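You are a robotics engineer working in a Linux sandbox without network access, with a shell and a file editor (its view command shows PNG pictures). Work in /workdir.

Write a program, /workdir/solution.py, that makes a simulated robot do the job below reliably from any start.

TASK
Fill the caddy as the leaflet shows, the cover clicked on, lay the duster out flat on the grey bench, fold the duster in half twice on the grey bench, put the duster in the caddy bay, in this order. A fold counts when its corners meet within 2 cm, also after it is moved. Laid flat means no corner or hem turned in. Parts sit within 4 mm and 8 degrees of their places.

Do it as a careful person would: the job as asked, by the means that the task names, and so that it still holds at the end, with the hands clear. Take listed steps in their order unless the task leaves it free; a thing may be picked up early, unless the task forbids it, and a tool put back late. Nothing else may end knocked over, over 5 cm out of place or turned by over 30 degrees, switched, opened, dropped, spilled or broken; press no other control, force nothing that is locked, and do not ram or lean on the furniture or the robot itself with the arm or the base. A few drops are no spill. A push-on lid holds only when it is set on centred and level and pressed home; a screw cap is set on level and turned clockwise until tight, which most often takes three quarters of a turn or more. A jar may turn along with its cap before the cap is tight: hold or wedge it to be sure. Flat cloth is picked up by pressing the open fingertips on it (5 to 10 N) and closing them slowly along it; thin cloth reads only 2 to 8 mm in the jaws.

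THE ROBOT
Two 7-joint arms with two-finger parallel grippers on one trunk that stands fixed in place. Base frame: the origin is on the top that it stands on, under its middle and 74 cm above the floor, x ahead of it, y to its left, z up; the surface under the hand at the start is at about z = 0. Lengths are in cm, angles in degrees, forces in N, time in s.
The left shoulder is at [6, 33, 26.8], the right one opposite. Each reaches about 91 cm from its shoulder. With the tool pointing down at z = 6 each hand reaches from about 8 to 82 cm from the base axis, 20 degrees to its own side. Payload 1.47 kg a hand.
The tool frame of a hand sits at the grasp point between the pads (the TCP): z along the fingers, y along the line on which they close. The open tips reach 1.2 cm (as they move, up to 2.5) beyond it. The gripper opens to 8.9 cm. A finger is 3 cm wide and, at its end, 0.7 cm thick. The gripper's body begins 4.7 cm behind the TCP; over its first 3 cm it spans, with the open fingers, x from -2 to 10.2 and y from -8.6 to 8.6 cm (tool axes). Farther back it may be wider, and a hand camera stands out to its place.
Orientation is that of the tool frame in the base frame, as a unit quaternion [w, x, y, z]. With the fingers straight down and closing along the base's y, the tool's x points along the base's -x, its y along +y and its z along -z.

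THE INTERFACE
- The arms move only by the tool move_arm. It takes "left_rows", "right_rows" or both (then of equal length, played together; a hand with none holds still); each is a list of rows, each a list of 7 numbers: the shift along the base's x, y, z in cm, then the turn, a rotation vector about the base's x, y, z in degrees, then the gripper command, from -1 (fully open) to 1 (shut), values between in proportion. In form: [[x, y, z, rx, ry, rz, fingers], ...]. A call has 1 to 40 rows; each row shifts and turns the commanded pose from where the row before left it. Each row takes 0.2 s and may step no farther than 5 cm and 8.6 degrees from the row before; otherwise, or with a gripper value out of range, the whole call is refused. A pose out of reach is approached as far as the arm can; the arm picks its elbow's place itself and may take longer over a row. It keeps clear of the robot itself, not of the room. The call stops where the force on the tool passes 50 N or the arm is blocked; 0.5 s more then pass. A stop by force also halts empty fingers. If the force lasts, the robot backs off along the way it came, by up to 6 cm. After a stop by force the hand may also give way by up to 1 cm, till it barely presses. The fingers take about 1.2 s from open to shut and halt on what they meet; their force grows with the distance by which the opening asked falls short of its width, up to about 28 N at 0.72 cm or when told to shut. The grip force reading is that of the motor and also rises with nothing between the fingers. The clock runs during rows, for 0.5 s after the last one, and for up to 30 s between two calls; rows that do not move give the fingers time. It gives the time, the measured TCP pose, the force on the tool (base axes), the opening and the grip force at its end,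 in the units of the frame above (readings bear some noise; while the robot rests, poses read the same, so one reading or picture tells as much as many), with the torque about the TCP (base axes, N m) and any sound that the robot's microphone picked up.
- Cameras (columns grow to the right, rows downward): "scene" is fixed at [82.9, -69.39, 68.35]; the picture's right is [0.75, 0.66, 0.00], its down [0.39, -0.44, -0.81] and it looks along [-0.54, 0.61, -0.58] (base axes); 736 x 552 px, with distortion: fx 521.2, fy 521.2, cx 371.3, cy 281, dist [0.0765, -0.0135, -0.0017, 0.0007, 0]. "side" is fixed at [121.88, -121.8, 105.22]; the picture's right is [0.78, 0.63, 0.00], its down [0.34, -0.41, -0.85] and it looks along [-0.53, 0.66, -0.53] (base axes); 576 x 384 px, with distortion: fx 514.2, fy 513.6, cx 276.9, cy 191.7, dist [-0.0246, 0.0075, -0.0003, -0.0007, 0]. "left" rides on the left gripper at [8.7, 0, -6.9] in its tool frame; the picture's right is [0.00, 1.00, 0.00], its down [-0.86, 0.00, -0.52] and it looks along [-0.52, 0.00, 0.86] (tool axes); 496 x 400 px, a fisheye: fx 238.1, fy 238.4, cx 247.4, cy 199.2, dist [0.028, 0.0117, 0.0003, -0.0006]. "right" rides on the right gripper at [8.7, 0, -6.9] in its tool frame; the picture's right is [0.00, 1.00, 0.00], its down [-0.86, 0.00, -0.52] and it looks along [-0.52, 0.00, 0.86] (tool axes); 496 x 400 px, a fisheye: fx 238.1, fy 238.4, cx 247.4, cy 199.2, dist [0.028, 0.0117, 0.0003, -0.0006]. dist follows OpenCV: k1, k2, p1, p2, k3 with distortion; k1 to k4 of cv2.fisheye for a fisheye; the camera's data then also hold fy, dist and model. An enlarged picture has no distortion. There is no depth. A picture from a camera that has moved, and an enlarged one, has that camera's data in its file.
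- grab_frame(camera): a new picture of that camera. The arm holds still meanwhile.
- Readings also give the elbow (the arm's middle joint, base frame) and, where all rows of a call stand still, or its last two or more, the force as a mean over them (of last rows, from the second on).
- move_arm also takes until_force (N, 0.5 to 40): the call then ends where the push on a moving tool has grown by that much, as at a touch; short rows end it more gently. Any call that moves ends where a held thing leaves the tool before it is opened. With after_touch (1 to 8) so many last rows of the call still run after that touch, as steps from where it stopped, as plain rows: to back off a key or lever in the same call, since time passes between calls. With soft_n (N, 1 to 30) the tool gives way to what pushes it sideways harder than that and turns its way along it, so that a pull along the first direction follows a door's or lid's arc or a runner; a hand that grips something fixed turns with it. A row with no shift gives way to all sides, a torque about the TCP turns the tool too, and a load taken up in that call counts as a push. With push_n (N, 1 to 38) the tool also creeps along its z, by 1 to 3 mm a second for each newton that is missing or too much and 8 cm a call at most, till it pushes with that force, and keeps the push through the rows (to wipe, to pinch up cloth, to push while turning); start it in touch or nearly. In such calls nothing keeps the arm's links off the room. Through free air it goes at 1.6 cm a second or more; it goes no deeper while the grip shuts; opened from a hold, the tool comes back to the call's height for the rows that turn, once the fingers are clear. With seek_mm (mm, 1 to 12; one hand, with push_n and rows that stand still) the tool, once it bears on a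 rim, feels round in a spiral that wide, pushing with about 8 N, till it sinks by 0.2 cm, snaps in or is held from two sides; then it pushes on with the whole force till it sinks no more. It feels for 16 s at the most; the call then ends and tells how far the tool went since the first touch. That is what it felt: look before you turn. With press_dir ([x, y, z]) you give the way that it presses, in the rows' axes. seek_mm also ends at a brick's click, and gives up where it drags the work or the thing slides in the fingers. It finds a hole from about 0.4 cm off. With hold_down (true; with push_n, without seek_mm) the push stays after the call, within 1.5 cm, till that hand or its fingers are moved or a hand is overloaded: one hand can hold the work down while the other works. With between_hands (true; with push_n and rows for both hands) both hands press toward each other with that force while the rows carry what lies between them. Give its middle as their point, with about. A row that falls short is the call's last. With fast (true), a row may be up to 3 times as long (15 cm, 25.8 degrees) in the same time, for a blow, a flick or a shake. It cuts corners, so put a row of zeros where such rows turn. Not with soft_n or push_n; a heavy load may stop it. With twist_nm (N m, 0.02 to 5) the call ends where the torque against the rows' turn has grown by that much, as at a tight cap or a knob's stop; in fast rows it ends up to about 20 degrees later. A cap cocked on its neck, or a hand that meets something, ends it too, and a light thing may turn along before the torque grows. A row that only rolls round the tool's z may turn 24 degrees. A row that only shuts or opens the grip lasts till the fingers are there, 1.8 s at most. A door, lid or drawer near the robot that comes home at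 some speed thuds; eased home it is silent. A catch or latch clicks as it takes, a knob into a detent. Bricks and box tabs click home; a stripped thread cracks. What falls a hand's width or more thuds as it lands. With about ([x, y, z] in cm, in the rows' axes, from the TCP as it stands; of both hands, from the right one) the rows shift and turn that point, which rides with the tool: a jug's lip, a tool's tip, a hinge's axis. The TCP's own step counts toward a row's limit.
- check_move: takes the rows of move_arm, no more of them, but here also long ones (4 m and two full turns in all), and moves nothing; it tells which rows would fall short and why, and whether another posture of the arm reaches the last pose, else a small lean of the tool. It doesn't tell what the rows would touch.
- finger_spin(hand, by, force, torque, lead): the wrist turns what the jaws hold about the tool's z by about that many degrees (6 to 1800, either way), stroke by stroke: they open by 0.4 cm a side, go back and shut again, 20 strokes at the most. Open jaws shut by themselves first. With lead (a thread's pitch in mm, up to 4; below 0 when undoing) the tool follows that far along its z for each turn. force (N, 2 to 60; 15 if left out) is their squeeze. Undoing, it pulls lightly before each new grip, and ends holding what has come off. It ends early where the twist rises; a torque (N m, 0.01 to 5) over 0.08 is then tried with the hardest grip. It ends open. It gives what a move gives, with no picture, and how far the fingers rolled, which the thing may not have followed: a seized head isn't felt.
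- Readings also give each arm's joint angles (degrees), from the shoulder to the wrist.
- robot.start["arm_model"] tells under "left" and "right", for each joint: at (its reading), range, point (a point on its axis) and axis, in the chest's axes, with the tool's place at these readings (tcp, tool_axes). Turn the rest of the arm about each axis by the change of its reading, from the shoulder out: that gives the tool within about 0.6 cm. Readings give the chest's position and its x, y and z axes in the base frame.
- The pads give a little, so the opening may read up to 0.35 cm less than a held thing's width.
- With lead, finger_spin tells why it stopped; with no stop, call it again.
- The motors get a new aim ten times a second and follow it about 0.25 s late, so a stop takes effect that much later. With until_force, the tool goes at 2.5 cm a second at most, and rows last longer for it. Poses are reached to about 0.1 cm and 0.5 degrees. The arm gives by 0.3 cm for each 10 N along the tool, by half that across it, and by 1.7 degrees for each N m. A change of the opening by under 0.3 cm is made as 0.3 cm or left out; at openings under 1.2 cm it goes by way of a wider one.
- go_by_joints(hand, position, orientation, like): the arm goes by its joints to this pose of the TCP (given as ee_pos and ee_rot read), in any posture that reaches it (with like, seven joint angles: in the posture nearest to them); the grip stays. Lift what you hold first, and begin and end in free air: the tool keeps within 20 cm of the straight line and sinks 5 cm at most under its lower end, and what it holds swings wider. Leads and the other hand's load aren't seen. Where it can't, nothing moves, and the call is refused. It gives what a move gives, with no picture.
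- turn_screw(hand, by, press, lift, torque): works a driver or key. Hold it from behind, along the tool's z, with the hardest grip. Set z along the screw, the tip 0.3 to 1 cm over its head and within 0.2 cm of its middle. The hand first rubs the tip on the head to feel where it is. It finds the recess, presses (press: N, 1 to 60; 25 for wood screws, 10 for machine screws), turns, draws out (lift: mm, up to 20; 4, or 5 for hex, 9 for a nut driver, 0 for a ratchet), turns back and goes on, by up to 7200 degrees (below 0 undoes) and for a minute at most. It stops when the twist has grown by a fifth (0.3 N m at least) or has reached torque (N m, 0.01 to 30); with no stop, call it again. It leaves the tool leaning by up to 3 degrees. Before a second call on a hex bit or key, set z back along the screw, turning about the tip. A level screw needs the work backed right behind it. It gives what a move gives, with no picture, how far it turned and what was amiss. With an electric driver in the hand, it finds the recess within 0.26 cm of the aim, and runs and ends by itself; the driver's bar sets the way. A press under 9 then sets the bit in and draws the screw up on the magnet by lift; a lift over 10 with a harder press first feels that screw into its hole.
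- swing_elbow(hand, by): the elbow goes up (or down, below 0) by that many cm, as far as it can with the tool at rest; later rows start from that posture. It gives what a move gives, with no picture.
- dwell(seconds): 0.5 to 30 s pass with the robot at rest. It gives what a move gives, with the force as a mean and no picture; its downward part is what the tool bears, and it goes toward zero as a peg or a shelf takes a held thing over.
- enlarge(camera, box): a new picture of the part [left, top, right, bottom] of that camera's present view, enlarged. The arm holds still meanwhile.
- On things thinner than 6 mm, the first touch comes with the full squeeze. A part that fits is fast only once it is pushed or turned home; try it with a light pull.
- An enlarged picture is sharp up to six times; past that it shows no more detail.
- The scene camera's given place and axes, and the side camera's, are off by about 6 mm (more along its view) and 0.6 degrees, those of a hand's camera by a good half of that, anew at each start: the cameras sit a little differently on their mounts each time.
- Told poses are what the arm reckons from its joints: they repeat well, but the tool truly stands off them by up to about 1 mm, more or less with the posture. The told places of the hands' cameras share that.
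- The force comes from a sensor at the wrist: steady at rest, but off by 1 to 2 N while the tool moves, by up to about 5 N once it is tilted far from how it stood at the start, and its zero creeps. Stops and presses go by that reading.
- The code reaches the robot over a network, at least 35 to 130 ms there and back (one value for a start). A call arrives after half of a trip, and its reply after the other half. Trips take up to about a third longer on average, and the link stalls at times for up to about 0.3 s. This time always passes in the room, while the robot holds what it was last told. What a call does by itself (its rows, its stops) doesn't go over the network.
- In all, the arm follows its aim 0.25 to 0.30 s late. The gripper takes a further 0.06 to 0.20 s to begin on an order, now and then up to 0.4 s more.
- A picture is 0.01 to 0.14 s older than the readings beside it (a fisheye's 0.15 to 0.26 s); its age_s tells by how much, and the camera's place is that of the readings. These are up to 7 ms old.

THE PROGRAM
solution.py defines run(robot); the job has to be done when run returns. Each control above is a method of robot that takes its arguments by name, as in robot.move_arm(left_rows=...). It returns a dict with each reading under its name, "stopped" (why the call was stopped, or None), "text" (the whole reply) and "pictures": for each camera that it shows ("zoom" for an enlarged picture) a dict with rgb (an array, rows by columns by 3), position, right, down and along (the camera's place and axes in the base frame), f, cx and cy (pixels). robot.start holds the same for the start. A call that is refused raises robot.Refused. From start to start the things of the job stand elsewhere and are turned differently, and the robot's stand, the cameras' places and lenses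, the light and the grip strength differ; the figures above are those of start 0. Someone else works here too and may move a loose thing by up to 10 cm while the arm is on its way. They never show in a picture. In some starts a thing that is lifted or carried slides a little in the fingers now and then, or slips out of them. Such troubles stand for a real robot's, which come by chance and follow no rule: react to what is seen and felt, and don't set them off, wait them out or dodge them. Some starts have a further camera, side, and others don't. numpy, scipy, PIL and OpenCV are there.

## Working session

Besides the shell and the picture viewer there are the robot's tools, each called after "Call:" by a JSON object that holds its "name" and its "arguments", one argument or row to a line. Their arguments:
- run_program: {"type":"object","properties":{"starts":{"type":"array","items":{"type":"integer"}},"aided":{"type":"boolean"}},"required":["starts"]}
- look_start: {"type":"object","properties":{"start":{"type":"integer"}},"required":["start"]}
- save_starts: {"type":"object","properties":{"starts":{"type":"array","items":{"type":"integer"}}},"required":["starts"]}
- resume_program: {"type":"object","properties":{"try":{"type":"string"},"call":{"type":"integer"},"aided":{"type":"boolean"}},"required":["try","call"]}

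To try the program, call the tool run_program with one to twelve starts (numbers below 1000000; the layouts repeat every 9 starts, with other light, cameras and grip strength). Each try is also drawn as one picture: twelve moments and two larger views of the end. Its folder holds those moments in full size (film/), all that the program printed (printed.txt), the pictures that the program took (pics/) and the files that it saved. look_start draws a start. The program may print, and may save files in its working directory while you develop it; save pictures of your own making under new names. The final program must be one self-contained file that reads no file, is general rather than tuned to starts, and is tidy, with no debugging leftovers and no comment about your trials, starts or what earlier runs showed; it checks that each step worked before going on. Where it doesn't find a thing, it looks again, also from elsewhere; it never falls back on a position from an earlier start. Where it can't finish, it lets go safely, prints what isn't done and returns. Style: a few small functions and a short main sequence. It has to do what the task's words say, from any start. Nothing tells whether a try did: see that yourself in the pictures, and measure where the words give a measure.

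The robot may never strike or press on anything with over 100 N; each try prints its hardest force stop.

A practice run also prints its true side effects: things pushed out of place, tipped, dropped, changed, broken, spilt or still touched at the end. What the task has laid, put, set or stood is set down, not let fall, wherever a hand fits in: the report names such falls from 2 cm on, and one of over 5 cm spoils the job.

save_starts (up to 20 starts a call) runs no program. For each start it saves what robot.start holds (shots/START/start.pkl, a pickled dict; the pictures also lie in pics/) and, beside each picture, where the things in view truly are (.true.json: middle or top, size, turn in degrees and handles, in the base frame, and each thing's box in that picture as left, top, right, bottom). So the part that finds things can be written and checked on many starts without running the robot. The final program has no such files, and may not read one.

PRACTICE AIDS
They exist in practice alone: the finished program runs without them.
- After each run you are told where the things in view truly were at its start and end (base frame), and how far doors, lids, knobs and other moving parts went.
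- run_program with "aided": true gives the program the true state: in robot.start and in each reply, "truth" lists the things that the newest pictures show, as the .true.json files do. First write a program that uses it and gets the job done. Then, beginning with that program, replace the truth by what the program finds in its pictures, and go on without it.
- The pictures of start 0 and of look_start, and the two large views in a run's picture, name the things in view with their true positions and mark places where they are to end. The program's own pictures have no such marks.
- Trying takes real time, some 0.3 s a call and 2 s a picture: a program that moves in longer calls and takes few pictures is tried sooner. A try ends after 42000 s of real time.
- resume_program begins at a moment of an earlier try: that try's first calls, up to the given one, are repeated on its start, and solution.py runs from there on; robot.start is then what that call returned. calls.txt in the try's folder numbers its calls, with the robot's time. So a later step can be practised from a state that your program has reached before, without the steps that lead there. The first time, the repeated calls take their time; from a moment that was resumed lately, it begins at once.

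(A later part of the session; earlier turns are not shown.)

Call:
{"name": "run_program", "arguments": {
  "starts": [50,51,52,53,54,55,56,57,58,59,62,65],
  "aided": true
}}

```text
start 50: the program ran to its end; ended at 1434 s after 553 calls; force stops 0; side effects: none; picture: runs/048_start50/film.png
truly, at the start (base frame, cm): pump bottle middle [32.1, -33.4, 6.6], turned 84.0 degrees; slim black marker middle [33.4, -21.5, 6.9], turned 84.0 degrees; slim orange marker middle [32.8, -26.9, 6.9], turned 84.0 degrees; red eraser middle [43.0, -25.5, 2.5], turned 84.0 degrees; pump cover middle [41.9, -35.4, 2.6], turned 84.0 degrees; duster middle [27.4, 2.8, 2.0], its own corners [[36.1, 7.5, 0.3], [35.7, -2.5, 0.4], [17.6, -3.1, 0.3], [26.1, 14.9, 0.6]], 29% lying open; grey bench top [12.6, -2.0, 0.0], turned -90.0 degrees; caddy bay top [37.6, 39.0, 0.6], turned 90.0 degrees; small parts board middle [37.6, -29.0, 1.9], turned 84.0 degrees; cleaning caddy middle [37.6, 35.0, 2.0], turned 90.0 degrees
truly, at the end (base frame, cm): pump bottle middle [31.0, 25.5, 6.3], turned 67.0 degrees; slim black marker middle [36.5, 23.2, 6.2], turned 101.0 degrees; slim orange marker middle [36.6, 27.5, 6.2], turned 69.0 degrees; red eraser middle [43.4, 25.3, 2.2], turned -1.0 degrees; pump cover middle [31.0, 25.5, 10.8], turned 55.0 degrees; duster middle [35.5, 0.0, 0.3], its own corners [[20.7, 14.8, 0.3], [21.1, -15.1, 0.3], [50.0, -14.7, 1.3], [50.3, 14.6, 0.3]], 98% lying open; grey bench top [12.6, -2.0, 0.0], turned -90.0 degrees; caddy bay top [38.0, 39.4, 0.6], turned 89.0 degrees; small parts board middle [37.6, -29.0, 1.9], turned 84.0 degrees; cleaning caddy middle [37.9, 35.4, 2.0], turned 89.0 degrees
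Setback (folding and stowing the duster): the duster slipped out
Setback (folding and stowing the duster): the duster slipped out
Setback (folding and stowing the duster): the duster slipped out
Setback (folding and stowing the duster): the duster slipped out
Setback (folding and stowing the duster): stopped (left hand): the held thing left the tool; the commanded pose is now the measured one
Setback (folding and stowing the duster): the duster slipped out
Setback (folding and stowing the duster): stopped (right hand): the held thing left the tool; the commanded pose is now the measured one
Setback (folding and stowing the duster): the duster slipped out
Setback (folding and stowing the duster): no safe way for the arms
Setback (folding and stowing the duster): no safe way for the arms
Setback (folding and stowing the duster): no safe way for the arms
Setback (folding and stowing the duster): the duster slipped out
Not done: folding and stowing the duster

start 51: the program ran to its end; ended at 1707 s after 674 calls; force stops 0; side effects: none; picture: runs/048_start51/film.png
truly, at the start (base frame, cm): pump bottle middle [31.4, -32.9, 6.6], turned 83.0 degrees; slim black marker middle [32.9, -21.0, 6.9], turned 83.0 degrees; slim orange marker middle [32.2, -26.5, 6.9], turned 83.0 degrees; red eraser middle [42.5, -25.3, 2.5], turned 83.0 degrees; pump cover middle [41.2, -35.2, 2.6], turned 83.0 degrees; duster middle [27.4, 2.8, 2.0], its own corners [[36.1, 7.5, 0.3], [35.7, -2.5, 0.4], [17.6, -3.1, 0.3], [26.1, 14.9, 0.6]], 29% lying open; grey bench top [12.6, -2.0, 0.0], turned -90.0 degrees; caddy bay top [37.6, 39.0, 0.6], turned 90.0 degrees; small parts board middle [37.0, -28.6, 1.9], turned 83.0 degrees; cleaning caddy middle [37.6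, 35.0, 2.0], turned 90.0 degrees
truly, at the end (base frame, cm): pump bottle middle [30.6, 25.1, 6.3], turned 71.0 degrees; slim black marker middle [36.3, 22.8, 6.2], turned 87.0 degrees; slim orange marker middle [36.3, 27.1, 6.2], turned 76.0 degrees; red eraser middle [43.1, 25.1, 2.2], turned 0.0 degrees; pump cover middle [30.6, 25.1, 10.8], turned 78.0 degrees; duster middle [25.5, 8.8, 2.0], its own corners [[29.0, 19.1, 0.7], [26.0, 3.8, 0.7], [33.6, 5.8, 0.4], [22.1, 12.1, 5.3]], 24% lying open; grey bench top [12.6, -2.0, 0.0], turned -90.0 degrees; caddy bay top [37.6, 39.0, 0.6], turned 90.0 degrees; cleaning caddy middle [37.5, 35.0, 2.0], turned 90.0 degrees; small parts board middle [37.1, -28.6, 1.9], turned 82.0 degrees
Setback (placing the cover): the part slipped out
Setback (folding and stowing the duster): no safe way for the arms
Setback (folding and stowing the duster): no safe way for the arms
Setback (folding and stowing the duster): the pinch missed the cloth
Setback (folding and stowing the duster): the pinch missed the cloth
Setback (folding and stowing the duster): the duster slipped out
Setback (folding and stowing the duster): the duster slipped out
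Setback (folding and stowing the duster): the pinch missed the cloth
Setback (folding and stowing the duster): the duster slipped out
Not done: folding and stowing the duster

start 52: the program ran to its end; ended at 1673 s after 641 calls; force stops 0; side effects: none; picture: runs/048_start52/film.png
truly, at the start (base frame, cm): pump bottle middle [32.2, -34.4, 6.6], turned 109.0 degrees; slim black marker middle [28.4, -23.0, 6.9], turned 109.0 degrees; slim orange marker middle [30.2, -28.2, 6.9], turned 109.0 degrees; red eraser middle [38.8, -22.7, 2.5], turned 109.0 degrees; pump cover middle [42.0, -32.2, 2.6], turned 109.0 degrees; duster middle [27.4, 2.8, 2.0], its own corners [[36.1, 7.5, 0.3], [35.7, -2.5, 0.4], [17.6, -3.1, 0.3], [26.1, 14.9, 0.6]], 29% lying open; grey bench top [12.6, -2.0, 0.0], turned -90.0 degrees; caddy bay top [37.6, 39.0, 0.6], turned 90.0 degrees; small parts board middle [35.4, -28.1, 1.9], turned 109.0 degrees; cleaning caddy middle [37.6, 35.0, 2.0], turned 90.0 degrees
truly, at the end (base frame, cm): pump bottle middle [30.5, 25.1, 6.3], turned 110.0 degrees; slim black marker middle [36.1, 22.8, 6.2], turned 127.0 degrees; slim orange marker middle [36.1, 27.2, 6.2], turned 117.0 degrees; red eraser middle [42.9, 25.2, 2.2], turned 0.0 degrees; pump cover middle [30.5, 25.1, 10.8], turned 116.0 degrees; duster middle [39.2, 4.9, 0.8], its own corners [[25.9, -9.6, 0.3], [27.3, 7.9, 0.3], [49.7, 10.7, 0.3], [45.7, -7.5, 0.3]], 66% lying open; grey bench top [12.6, -2.0, 0.0], turned -90.0 degrees; caddy bay top [37.4, 39.1, 0.6], turned 90.0 degrees; small parts board middle [35.4, -28.1, 1.9], turned 109.0 degrees; cleaning caddy middle [37.4, 35.1, 2.0], turned 90.0 degrees
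Setback (folding and stowing the duster): the pinch missed the cloth
Setback (folding and stowing the duster): the duster slipped out
Setback (folding and stowing the duster): the duster slipped out
Setback (folding and stowing the duster): the duster slipped out
Setback (folding and stowing the duster): the pinch missed the cloth
Setback (folding and stowing the duster): the duster slipped out
Setback (folding and stowing the duster): the pinch missed the cloth
Setback (folding and stowing the duster): the duster slipped out
Not done: folding and stowing the duster

start 53: the program ran to its end; ended at 838 s after 421 calls; force stops 0; side effects: none; picture: runs/048_start53/film.png
truly, at the start (base frame, cm): pump bottle middle [30.0, -21.3, 6.6], turned 84.0 degrees; slim black marker middle [31.3, -9.4, 6.9], turned 84.0 degrees; slim orange marker middle [30.7, -14.8, 6.9], turned 84.0 degrees; red eraser middle [40.9, -13.4, 2.5], turned 84.0 degrees; pump cover middle [39.8, -23.4, 2.6], turned 84.0 degrees; duster middle [27.4, 12.8, 2.0], its own corners [[36.1, 17.5, 0.3], [35.7, 7.5, 0.4], [17.6, 6.9, 0.3], [26.1, 24.9, 0.6]], 29% lying open; grey bench top [12.6, 8.0, 0.0], turned -90.0 degrees; caddy bay top [37.6, 49.0, 0.6], turned 90.0 degrees; small parts board middle [35.5, -16.9, 1.9], turned 84.0 degrees; cleaning caddy middle [37.6, 45.0, 2.0], turned 90.0 degrees
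truly, at the end (base frame, cm): pump bottle middle [30.8, 35.2, 6.3], turned 49.0 degrees; slim black marker middle [36.3, 32.9, 6.2], turned 144.0 degrees; slim orange marker middle [36.4, 37.2, 6.2], turned 96.0 degrees; red eraser middle [35.1, -11.9, 2.5], turned 86.0 degrees; pump cover middle [30.8, 35.2, 10.8], turned 77.0 degrees; duster middle [27.4, 12.8, 2.0], its own corners [[36.1, 17.5, 0.3], [35.7, 7.5, 0.4], [17.6, 6.9, 0.3], [26.1, 24.9, 0.6]], 29% lying open; grey bench top [12.6, 8.0, 0.0], turned -90.0 degrees; caddy bay top [37.6, 49.2, 0.6], turned 90.0 degrees; cleaning caddy middle [37.6, 45.2, 2.0], turned 90.0 degrees
Setback (placing the bottle): the caddy has moved
Setback (placing the cover): the cover has moved
Setback (placing the cover): the cover has moved
Setback (placing the cover): the cover has moved
Setback (placing the cover): the cover has moved
Setback (placing the eraser): the eraser is not in the fingers
Setback (placing the eraser): no safe way for the arms
Setback (placing the eraser): no safe way for the arms
Setback (placing the eraser): no safe way for the arms
Setback (placing the eraser): no safe way for the arms
Setback (placing the eraser): no safe way for the arms
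Not done: placing the eraser

start 54: the program ran to its end; ended at 1262 s after 553 calls; force stops 0; side effects: none; picture: runs/048_start54/film.png
truly, at the start (base frame, cm): pump bottle middle [33.5, -36.5, 6.6], turned 111.0 degrees; slim black marker middle [29.2, -25.3, 6.9], turned 111.0 degrees; slim orange marker middle [31.2, -30.4, 6.9], turned 111.0 degrees; red eraser middle [39.7, -24.6, 2.5], turned 111.0 degrees; pump cover middle [43.2, -33.9, 2.6], turned 111.0 degrees; duster middle [27.4, 2.8, 2.0], its own corners [[36.1, 7.5, 0.3], [35.7, -2.5, 0.4], [17.6, -3.1, 0.3], [26.1, 14.9, 0.6]], 29% lying open; grey bench top [12.6, -2.0, 0.0], turned -90.0 degrees; caddy bay top [37.6, 39.0, 0.6], turned 90.0 degrees; small parts board middle [36.4, -30.1, 1.9], turned 111.0 degrees; cleaning caddy middle [37.6, 35.0, 2.0], turned 90.0 degrees
truly, at the end (base frame, cm): pump bottle middle [30.7, 25.1, 6.3], turned 112.0 degrees; slim black marker middle [36.3, 22.8, 6.2], turned 103.0 degrees; slim orange marker middle [36.3, 27.1, 6.2], turned 111.0 degrees; red eraser middle [43.2, 25.2, 2.2], turned -180.0 degrees; pump cover middle [30.7, 25.1, 10.8], turned 100.0 degrees; duster middle [37.4, 39.1, 2.1], its own corners [[43.8, 47.1, 1.8], [43.5, 45.3, 3.1], [44.1, 45.6, 1.0], [45.0, 45.5, 1.5]], 25% lying open; grey bench top [12.6, -2.0, 0.0], turned -90.0 degrees; caddy bay top [37.5, 39.1, 0.6], turned 90.0 degrees; cleaning caddy middle [37.5, 35.1, 2.0], turned 90.0 degrees; board eraser middle [68.0, 64.6, 25.9], turned 0.0 degrees
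Setback (folding and stowing the duster): no safe way for the arms
Setback (folding and stowing the duster): the pinch missed the cloth
Setback (folding and stowing the duster): the duster slipped out
Setback (folding and stowing the duster): the duster slipped out

start 55: the program ran to its end; ended at 1484 s after 578 calls; force stops 0; side effects: none; picture: runs/048_start55/film.png
truly, at the start (base frame, cm): pump bottle middle [30.6, -30.1, 6.6], turned 98.0 degrees; slim black marker middle [28.9, -18.2, 6.9], turned 98.0 degrees; slim orange marker middle [29.7, -23.7, 6.9], turned 98.0 degrees; red eraser middle [39.3, -19.8, 2.5], turned 98.0 degrees; pump cover middle [40.6, -29.8, 2.6], turned 98.0 degrees; duster middle [27.4, 2.8, 2.0], its own corners [[36.1, 7.5, 0.3], [35.7, -2.5, 0.4], [17.6, -3.1, 0.3], [26.1, 14.9, 0.6]], 29% lying open; grey bench top [12.6, -2.0, 0.0], turned -90.0 degrees; caddy bay top [37.6, 39.0, 0.6], turned 90.0 degrees; small parts board middle [34.8, -24.5, 1.9], turned 98.0 degrees; cleaning caddy middle [37.6, 35.0, 2.0], turned 90.0 degrees
truly, at the end (base frame, cm): pump bottle middle [30.6, 25.4, 6.3], turned 99.0 degrees; slim black marker middle [36.2, 23.1, 6.2], turned 112.0 degrees; slim orange marker middle [36.2, 27.4, 6.2], turned 115.0 degrees; red eraser middle [43.1, 25.4, 2.2], turned -1.0 degrees; pump cover middle [30.6, 25.4, 10.8], turned 100.0 degrees; duster middle [43.3, 4.5, 1.2], its own corners [[42.5, 2.4, 1.5], [36.7, -5.1, 3.3], [40.1, -8.7, 0.3], [35.4, 13.8, 0.9]], 38% lying open; grey bench top [12.6, -2.0, 0.0], turned -90.0 degrees; caddy bay top [37.5, 39.4, 0.6], turned 90.0 degrees; small parts board middle [34.8, -24.5, 1.9], turned 98.0 degrees; cleaning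 caddy middle [37.5, 35.4, 2.0], turned 90.0 degrees
Setback (folding and stowing the duster): no safe way for the arms
Setback (folding and stowing the duster): no safe way for the arms
Setback (folding and stowing the duster): no safe way for the arms
Setback (folding and stowing the duster): no safe way for the arms
Setback (folding and stowing the duster): the pinch missed the cloth
Setback (folding and stowing the duster): the duster slipped out
Setback (folding and stowing the duster): the pinch missed the cloth
Setback (folding and stowing the duster): the duster slipped out
Setback (folding and stowing the duster): the pinch missed the cloth
Setback (folding and stowing the duster): the pinch missed the cloth
Not done: folding and stowing the duster

start 56: the program ran to its end; ended at 1674 s after 663 calls; force stops 4, the hardest at 55 N; side effects: none; picture: runs/048_start56/film.png
truly, at the start (base frame, cm): pump bottle middle [6.8, -17.0, 6.6], turned 52.0 degrees; slim black marker middle [14.2, -7.5, 6.9], turned 52.0 degrees; slim orange marker middle [10.8, -11.9, 6.9], turned 52.0 degrees; red eraser middle [20.2, -16.1, 2.5], turned 52.0 degrees; pump cover middle [14.0, -23.9, 2.6], turned 52.0 degrees; duster middle [28.4, 10.9, 2.0], its own corners [[37.9, 8.1, 0.3], [30.5, 1.3, 0.4], [17.4, 13.6, 0.3], [36.1, 20.4, 0.6]], 29% lying open; grey bench top [14.6, 18.0, 0.0], turned -135.0 degrees; caddy bay top [61.2, 29.3, 0.6], turned 45.0 degrees; cleaning caddy middle [58.4, 26.5, 2.0], turned 45.0 degrees; small parts board middle [13.8, -16.1, 1.9], turned 52.0 degrees
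truly, at the end (base frame, cm): pump bottle middle [46.6, 24.0, 6.3], turned 41.0 degrees; slim black marker middle [48.9, 18.4, 6.2], turned 69.0 degrees; slim orange marker middle [51.9, 21.4, 6.2], turned 51.0 degrees; red eraser middle [55.5, 15.3, 2.2], turned -45.0 degrees; pump cover middle [46.6, 24.0, 10.8], turned 58.0 degrees; duster middle [36.3, 10.7, 0.7], its own corners [[37.1, -7.8, 0.3], [46.8, 6.4, 0.8], [31.5, 19.8, 0.3], [16.4, 12.7, 0.3]], 74% lying open; grey bench top [14.6, 18.0, 0.0], turned -135.0 degrees; caddy bay top [61.3, 29.1, 0.6], turned 45.0 degrees; small parts board middle [13.8, -16.1, 1.9], turned 52.0 degrees; cleaning caddy middle [58.4, 26.3, 2.0], turned 45.0 degrees; caddy leaflet middle [-20.0, 15.9, 13.3], turned 44.0 degrees
Setback (placing the eraser): the part slipped out
Setback (folding and stowing the duster): the duster slipped out
Setback (folding and stowing the duster): stopped in row 4 (right hand): the force on the tool passed its limit at 54 N (the readings are from after the stop) (hand on the other arm); the commanded pose is now the measured one
Setback (folding and stowing the duster): the pinch missed the cloth
Setback (folding and stowing the duster): stopped in row 3 (left hand): the force on the tool passed its limit at 55 N (the readings are from after the stop) (hand on the other arm); the commanded pose is now the measured one
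Setback (folding and stowing the duster): the pinch missed the cloth
Setback (folding and stowing the duster): the pinch missed the cloth
Setback (folding and stowing the duster): stopped in row 4 (right hand): the force on the tool passed its limit at 55 N (the readings are from after the stop) (hand on the other arm); the commanded pose is now the measured one
Setback (folding and stowing the duster): stopped in row 3 (right hand): the force on the tool passed its limit at 55 N (the readings are from after the stop) (hand on the other arm); the commanded pose is now the measured one
Setback (folding and stowing the duster): the pinch missed the cloth
Setback (folding and stowing the duster): the pinch missed the cloth
Not done: folding and stowing the duster

start 57: the program ran to its end; ended at 1447 s after 593 calls; force stops 0; side effects: none; picture: runs/048_start57/film.png
truly, at the start (base frame, cm): pump bottle middle [8.9, -11.6, 6.6], turned 19.0 degrees; slim black marker middle [20.2, -7.6, 6.9], turned 19.0 degrees; slim orange marker middle [15.0, -9.4, 6.9], turned 19.0 degrees; red eraser middle [20.7, -18.1, 2.5], turned 19.0 degrees; pump cover middle [11.2, -21.4, 2.6], turned 19.0 degrees; duster middle [28.4, 10.9, 2.0], its own corners [[37.9, 8.1, 0.3], [30.5, 1.3, 0.4], [17.4, 13.6, 0.3], [36.1, 20.4, 0.6]], 29% lying open; grey bench top [14.6, 18.0, 0.0], turned -135.0 degrees; caddy bay top [61.2, 29.3, 0.6], turned 45.0 degrees; cleaning caddy middle [58.4, 26.5, 2.0], turned 45.0 degrees; small parts board middle [15.2, -14.7, 1.9], turned 19.0 degrees
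truly, at the end (base frame, cm): pump bottle middle [46.6, 24.2, 6.3], turned 5.0 degrees; slim black marker middle [48.8, 18.6, 6.2], turned -46.0 degrees; slim orange marker middle [51.9, 21.6, 6.2], turned 18.0 degrees; red eraser middle [55.2, 15.4, 2.2], turned -45.0 degrees; pump cover middle [46.6, 24.2, 10.8], turned 33.0 degrees; duster middle [34.3, 7.6, 0.3], its own corners [[34.7, 28.5, 0.3], [55.4, 7.2, 0.7], [34.3, -13.4, 0.8], [13.5, 7.6, 0.3]], 100% lying open; grey bench top [14.6, 18.0, 0.0], turned -135.0 degrees; caddy bay top [61.3, 29.2, 0.6], turned 45.0 degrees; small parts board middle [15.2, -14.6, 1.9], turned 19.0 degrees
Setback (folding and stowing the duster): the pinch missed the cloth
Setback (folding and stowing the duster): the pinch missed the cloth
Setback (folding and stowing the duster): the duster slipped out
Setback (folding and stowing the duster): the pinch missed the cloth
Setback (folding and stowing the duster): no safe way for the arms
Setback (folding and stowing the duster): no safe way for the arms
Setback (folding and stowing the duster): no safe way for the arms
Not done: folding and stowing the duster

start 58: the program ran to its end; ended at 1398 s after 600 calls; force stops 0; side effects: none; picture: runs/048_start58/film.png
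truly, at the start (base frame, cm): pump bottle middle [30.5, -35.4, 6.6], turned 86.0 degrees; slim black marker middle [31.3, -23.5, 6.9], turned 86.0 degrees; slim orange marker middle [30.9, -28.9, 6.9], turned 86.0 degrees; red eraser middle [41.1, -27.1, 2.5], turned 86.0 degrees; pump cover middle [40.4, -37.1, 2.6], turned 86.0 degrees; duster middle [27.4, 2.8, 2.0], its own corners [[36.1, 7.5, 0.3], [35.7, -2.5, 0.4], [17.6, -3.1, 0.3], [26.1, 14.9, 0.6]], 29% lying open; grey bench top [12.6, -2.0, 0.0], turned -90.0 degrees; caddy bay top [37.6, 39.0, 0.6], turned 90.0 degrees; small parts board middle [35.8, -30.8, 1.9], turned 86.0 degrees; cleaning caddy middle [37.6, 35.0, 2.0], turned 90.0 degrees
truly, at the end (base frame, cm): pump bottle middle [30.8, 25.2, 6.3], turned 96.0 degrees; slim black marker middle [36.5, 22.9, 6.2], turned 80.0 degrees; slim orange marker middle [36.5, 27.2, 6.2], turned 96.0 degrees; red eraser middle [43.3, 25.3, 2.2], turned 0.0 degrees; pump cover middle [30.8, 25.2, 10.8], turned 83.0 degrees; duster middle [43.6, -0.1, 0.6], its own corners [[51.9, 14.2, 1.1], [50.1, 14.6, 0.5], [48.9, -15.2, 0.3], [51.4, -14.6, 0.3]], 53% lying open; grey bench top [12.6, -2.0, 0.0], turned -90.0 degrees; caddy bay top [37.6, 39.2, 0.6], turned 90.0 degrees; small parts board middle [36.0, -30.9, 1.9], turned 86.0 degrees; cleaning caddy middle [37.6, 35.2, 2.0], turned 90.0 degrees
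Setback (folding and stowing the duster): no safe way for the arms
Setback (folding and stowing the duster): no safe way for the arms
Setback (folding and stowing the duster): no safe way for the arms
Setback (folding and stowing the duster): the pinch missed the cloth
Setback (folding and stowing the duster): the duster slipped out
Setback (folding and stowing the duster): the duster slipped out
Setback (folding and stowing the duster): the duster slipped out
Setback (folding and stowing the duster): the duster slipped out
Setback (folding and stowing the duster): the duster slipped out
Not done: folding and stowing the duster

start 59: the program ran to its end; ended at 1583 s after 622 calls; force stops 0; side effects: none; picture: runs/048_start59/film.png
truly, at the start (base frame, cm): pump bottle middle [32.1, -33.4, 6.6], turned 84.0 degrees; slim black marker middle [33.4, -21.5, 6.9], turned 84.0 degrees; slim orange marker middle [32.8, -26.9, 6.9], turned 84.0 degrees; red eraser middle [43.0, -25.5, 2.5], turned 84.0 degrees; pump cover middle [41.9, -35.4, 2.6], turned 84.0 degrees; duster middle [27.4, 2.8, 2.0], its own corners [[36.1, 7.5, 0.3], [35.7, -2.5, 0.4], [17.6, -3.1, 0.3], [26.1, 14.9, 0.6]], 29% lying open; grey bench top [12.6, -2.0, 0.0], turned -90.0 degrees; caddy bay top [37.6, 39.0, 0.6], turned 90.0 degrees; small parts board middle [37.6, -29.0, 1.9], turned 84.0 degrees; cleaning caddy middle [37.6, 35.0, 2.0], turned 90.0 degrees
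truly, at the end (base frame, cm): pump bottle middle [30.9, 25.2, 6.3], turned 68.0 degrees; slim black marker middle [36.5, 23.0, 6.2], turned 104.0 degrees; slim orange marker middle [36.5, 27.2, 6.2], turned 80.0 degrees; red eraser middle [43.3, 25.3, 2.2], turned 0.0 degrees; pump cover middle [30.9, 25.2, 10.8], turned 63.0 degrees; duster middle [38.3, 1.7, 0.6], its own corners [[49.2, 12.2, 0.3], [23.6, 15.3, 0.3], [25.9, -14.2, 0.3], [46.1, -11.3, 0.3]], 85% lying open; grey bench top [12.6, -2.0, 0.0], turned -90.0 degrees; caddy bay top [37.7, 39.2, 0.6], turned 90.0 degrees; small parts board middle [37.7, -29.0, 1.9], turned 84.0 degrees; cleaning caddy middle [37.7, 35.2, 2.0], turned 90.0 degrees
Setback (folding and stowing the duster): no safe way for the arms
Setback (folding and stowing the duster): the duster slipped out
Setback (folding and stowing the duster): the duster slipped out
Setback (folding and stowing the duster): the duster slipped out
Setback (folding and stowing the duster): the pinch missed the cloth
Setback (folding and stowing the duster): the pinch missed the cloth
Setback (folding and stowing the duster): the duster slipped out
Setback (folding and stowing the duster): the pinch missed the cloth
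Setback (folding and stowing the duster): the pinch missed the cloth
Not done: folding and stowing the duster

start 62: the program ran to its end; ended at 1493 s after 630 calls; force stops 0; side effects: none; picture: runs/048_start62/film.png
truly, at the start (base frame, cm): pump bottle middle [30.0, -21.3, 6.6], turned 84.0 degrees; slim black marker middle [31.3, -9.4, 6.9], turned 84.0 degrees; slim orange marker middle [30.7, -14.8, 6.9], turned 84.0 degrees; red eraser middle [40.9, -13.5, 2.5], turned 84.0 degrees; pump cover middle [39.8, -23.4, 2.6], turned 84.0 degrees; duster middle [27.4, 12.8, 2.0], its own corners [[36.1, 17.5, 0.3], [35.7, 7.5, 0.4], [17.7, 6.9, 0.3], [26.1, 24.9, 0.6]], 29% lying open; grey bench top [12.6, 8.0, 0.0], turned -90.0 degrees; caddy bay top [37.6, 49.0, 0.6], turned 90.0 degrees; small parts board middle [35.5, -16.9, 1.9], turned 84.0 degrees; cleaning caddy middle [37.6, 45.0, 2.0], turned 90.0 degrees
truly, at the end (base frame, cm): pump bottle middle [30.2, 34.7, 6.3], turned 66.0 degrees; slim black marker middle [35.8, 32.3, 6.2], turned 9.0 degrees; slim orange marker middle [35.9, 36.6, 6.2], turned 78.0 degrees; red eraser middle [42.6, 34.6, 2.2], turned -1.0 degrees; pump cover middle [30.2, 34.7, 10.8], turned 87.0 degrees; duster middle [37.3, 48.6, 2.2], its own corners [[42.4, 41.6, 3.0], [43.2, 41.7, 0.9], [43.1, 41.1, 1.6], [43.6, 40.3, 2.3]], 24% lying open; grey bench top [12.6, 8.0, 0.0], turned -90.0 degrees; caddy bay top [37.3, 48.6, 0.6], turned 89.0 degrees; cleaning caddy middle [37.2, 44.6, 2.0], turned 89.0 degrees; board eraser middle [68.0, 74.6, 25.9], turned 0.0 degrees
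Setback (placing the cover): the cover has moved
Setback (placing the cover): the cover has moved
Setback (placing the cover): the cover has moved
Setback (placing the cover): the cover has moved
Setback (folding and stowing the duster): no safe way for the arms
Setback (folding and stowing the duster): the duster slipped out

start 65: the program ran to its end; ended at 1597 s after 664 calls; force stops 1, the hardest at 52 N; side effects: none; picture: runs/048_start65/film.png
truly, at the start (base frame, cm): pump bottle middle [6.8, -17.0, 6.6], turned 52.0 degrees; slim black marker middle [14.2, -7.5, 6.9], turned 52.0 degrees; slim orange marker middle [10.8, -11.9, 6.9], turned 52.0 degrees; red eraser middle [20.2, -16.1, 2.5], turned 52.0 degrees; pump cover middle [14.0, -23.9, 2.6], turned 52.0 degrees; duster middle [28.4, 10.9, 2.0], its own corners [[37.9, 8.1, 0.3], [30.5, 1.3, 0.4], [17.4, 13.6, 0.3], [36.1, 20.4, 0.6]], 29% lying open; grey bench top [14.6, 18.0, 0.0], turned -135.0 degrees; caddy bay top [61.2, 29.3, 0.6], turned 45.0 degrees; cleaning caddy middle [58.4, 26.5, 2.0], turned 45.0 degrees; small parts board middle [13.8, -16.1, 1.9], turned 52.0 degrees
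truly, at the end (base frame, cm): pump bottle middle [48.5, 24.3, 6.3], turned 25.0 degrees; slim black marker middle [51.0, 18.7, 6.2], turned 86.0 degrees; slim orange marker middle [53.9, 21.7, 6.2], turned 35.0 degrees; red eraser middle [57.4, 15.6, 2.2], turned -45.0 degrees; pump cover middle [48.5, 24.3, 10.8], turned 69.0 degrees; duster middle [33.3, 10.6, 0.3], its own corners [[13.0, 13.3, 0.3], [36.9, 31.0, 1.1], [53.0, 6.6, 0.9], [29.6, -9.6, 0.3]], 98% lying open; grey bench top [14.6, 18.0, 0.0], turned -135.0 degrees; caddy bay top [63.3, 29.4, 0.6], turned 45.0 degrees; cleaning caddy middle [60.5, 26.6, 2.0], turned 45.0 degrees
Setback (placing the bottle): the bottle is not in its seat
Setback (placing the cover): no safe way for the arms
Setback (folding and stowing the duster): the duster slipped out
Setback (folding and stowing the duster): the pinch missed the cloth
Setback (folding and stowing the duster): the pinch missed the cloth
Setback (folding and stowing the duster): the pinch missed the cloth
Setback (folding and stowing the duster): the pinch missed the cloth
Setback (folding and stowing the duster): stopped in row 7 (right hand): the force on the tool passed its limit at 52 N (the readings are from after the stop) (hand on the other arm); the commanded pose is now the measured one
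Setback (folding and stowing the duster): no safe way for the arms
Setback (folding and stowing the duster): no safe way for the arms
Not done: folding and stowing the duster
```

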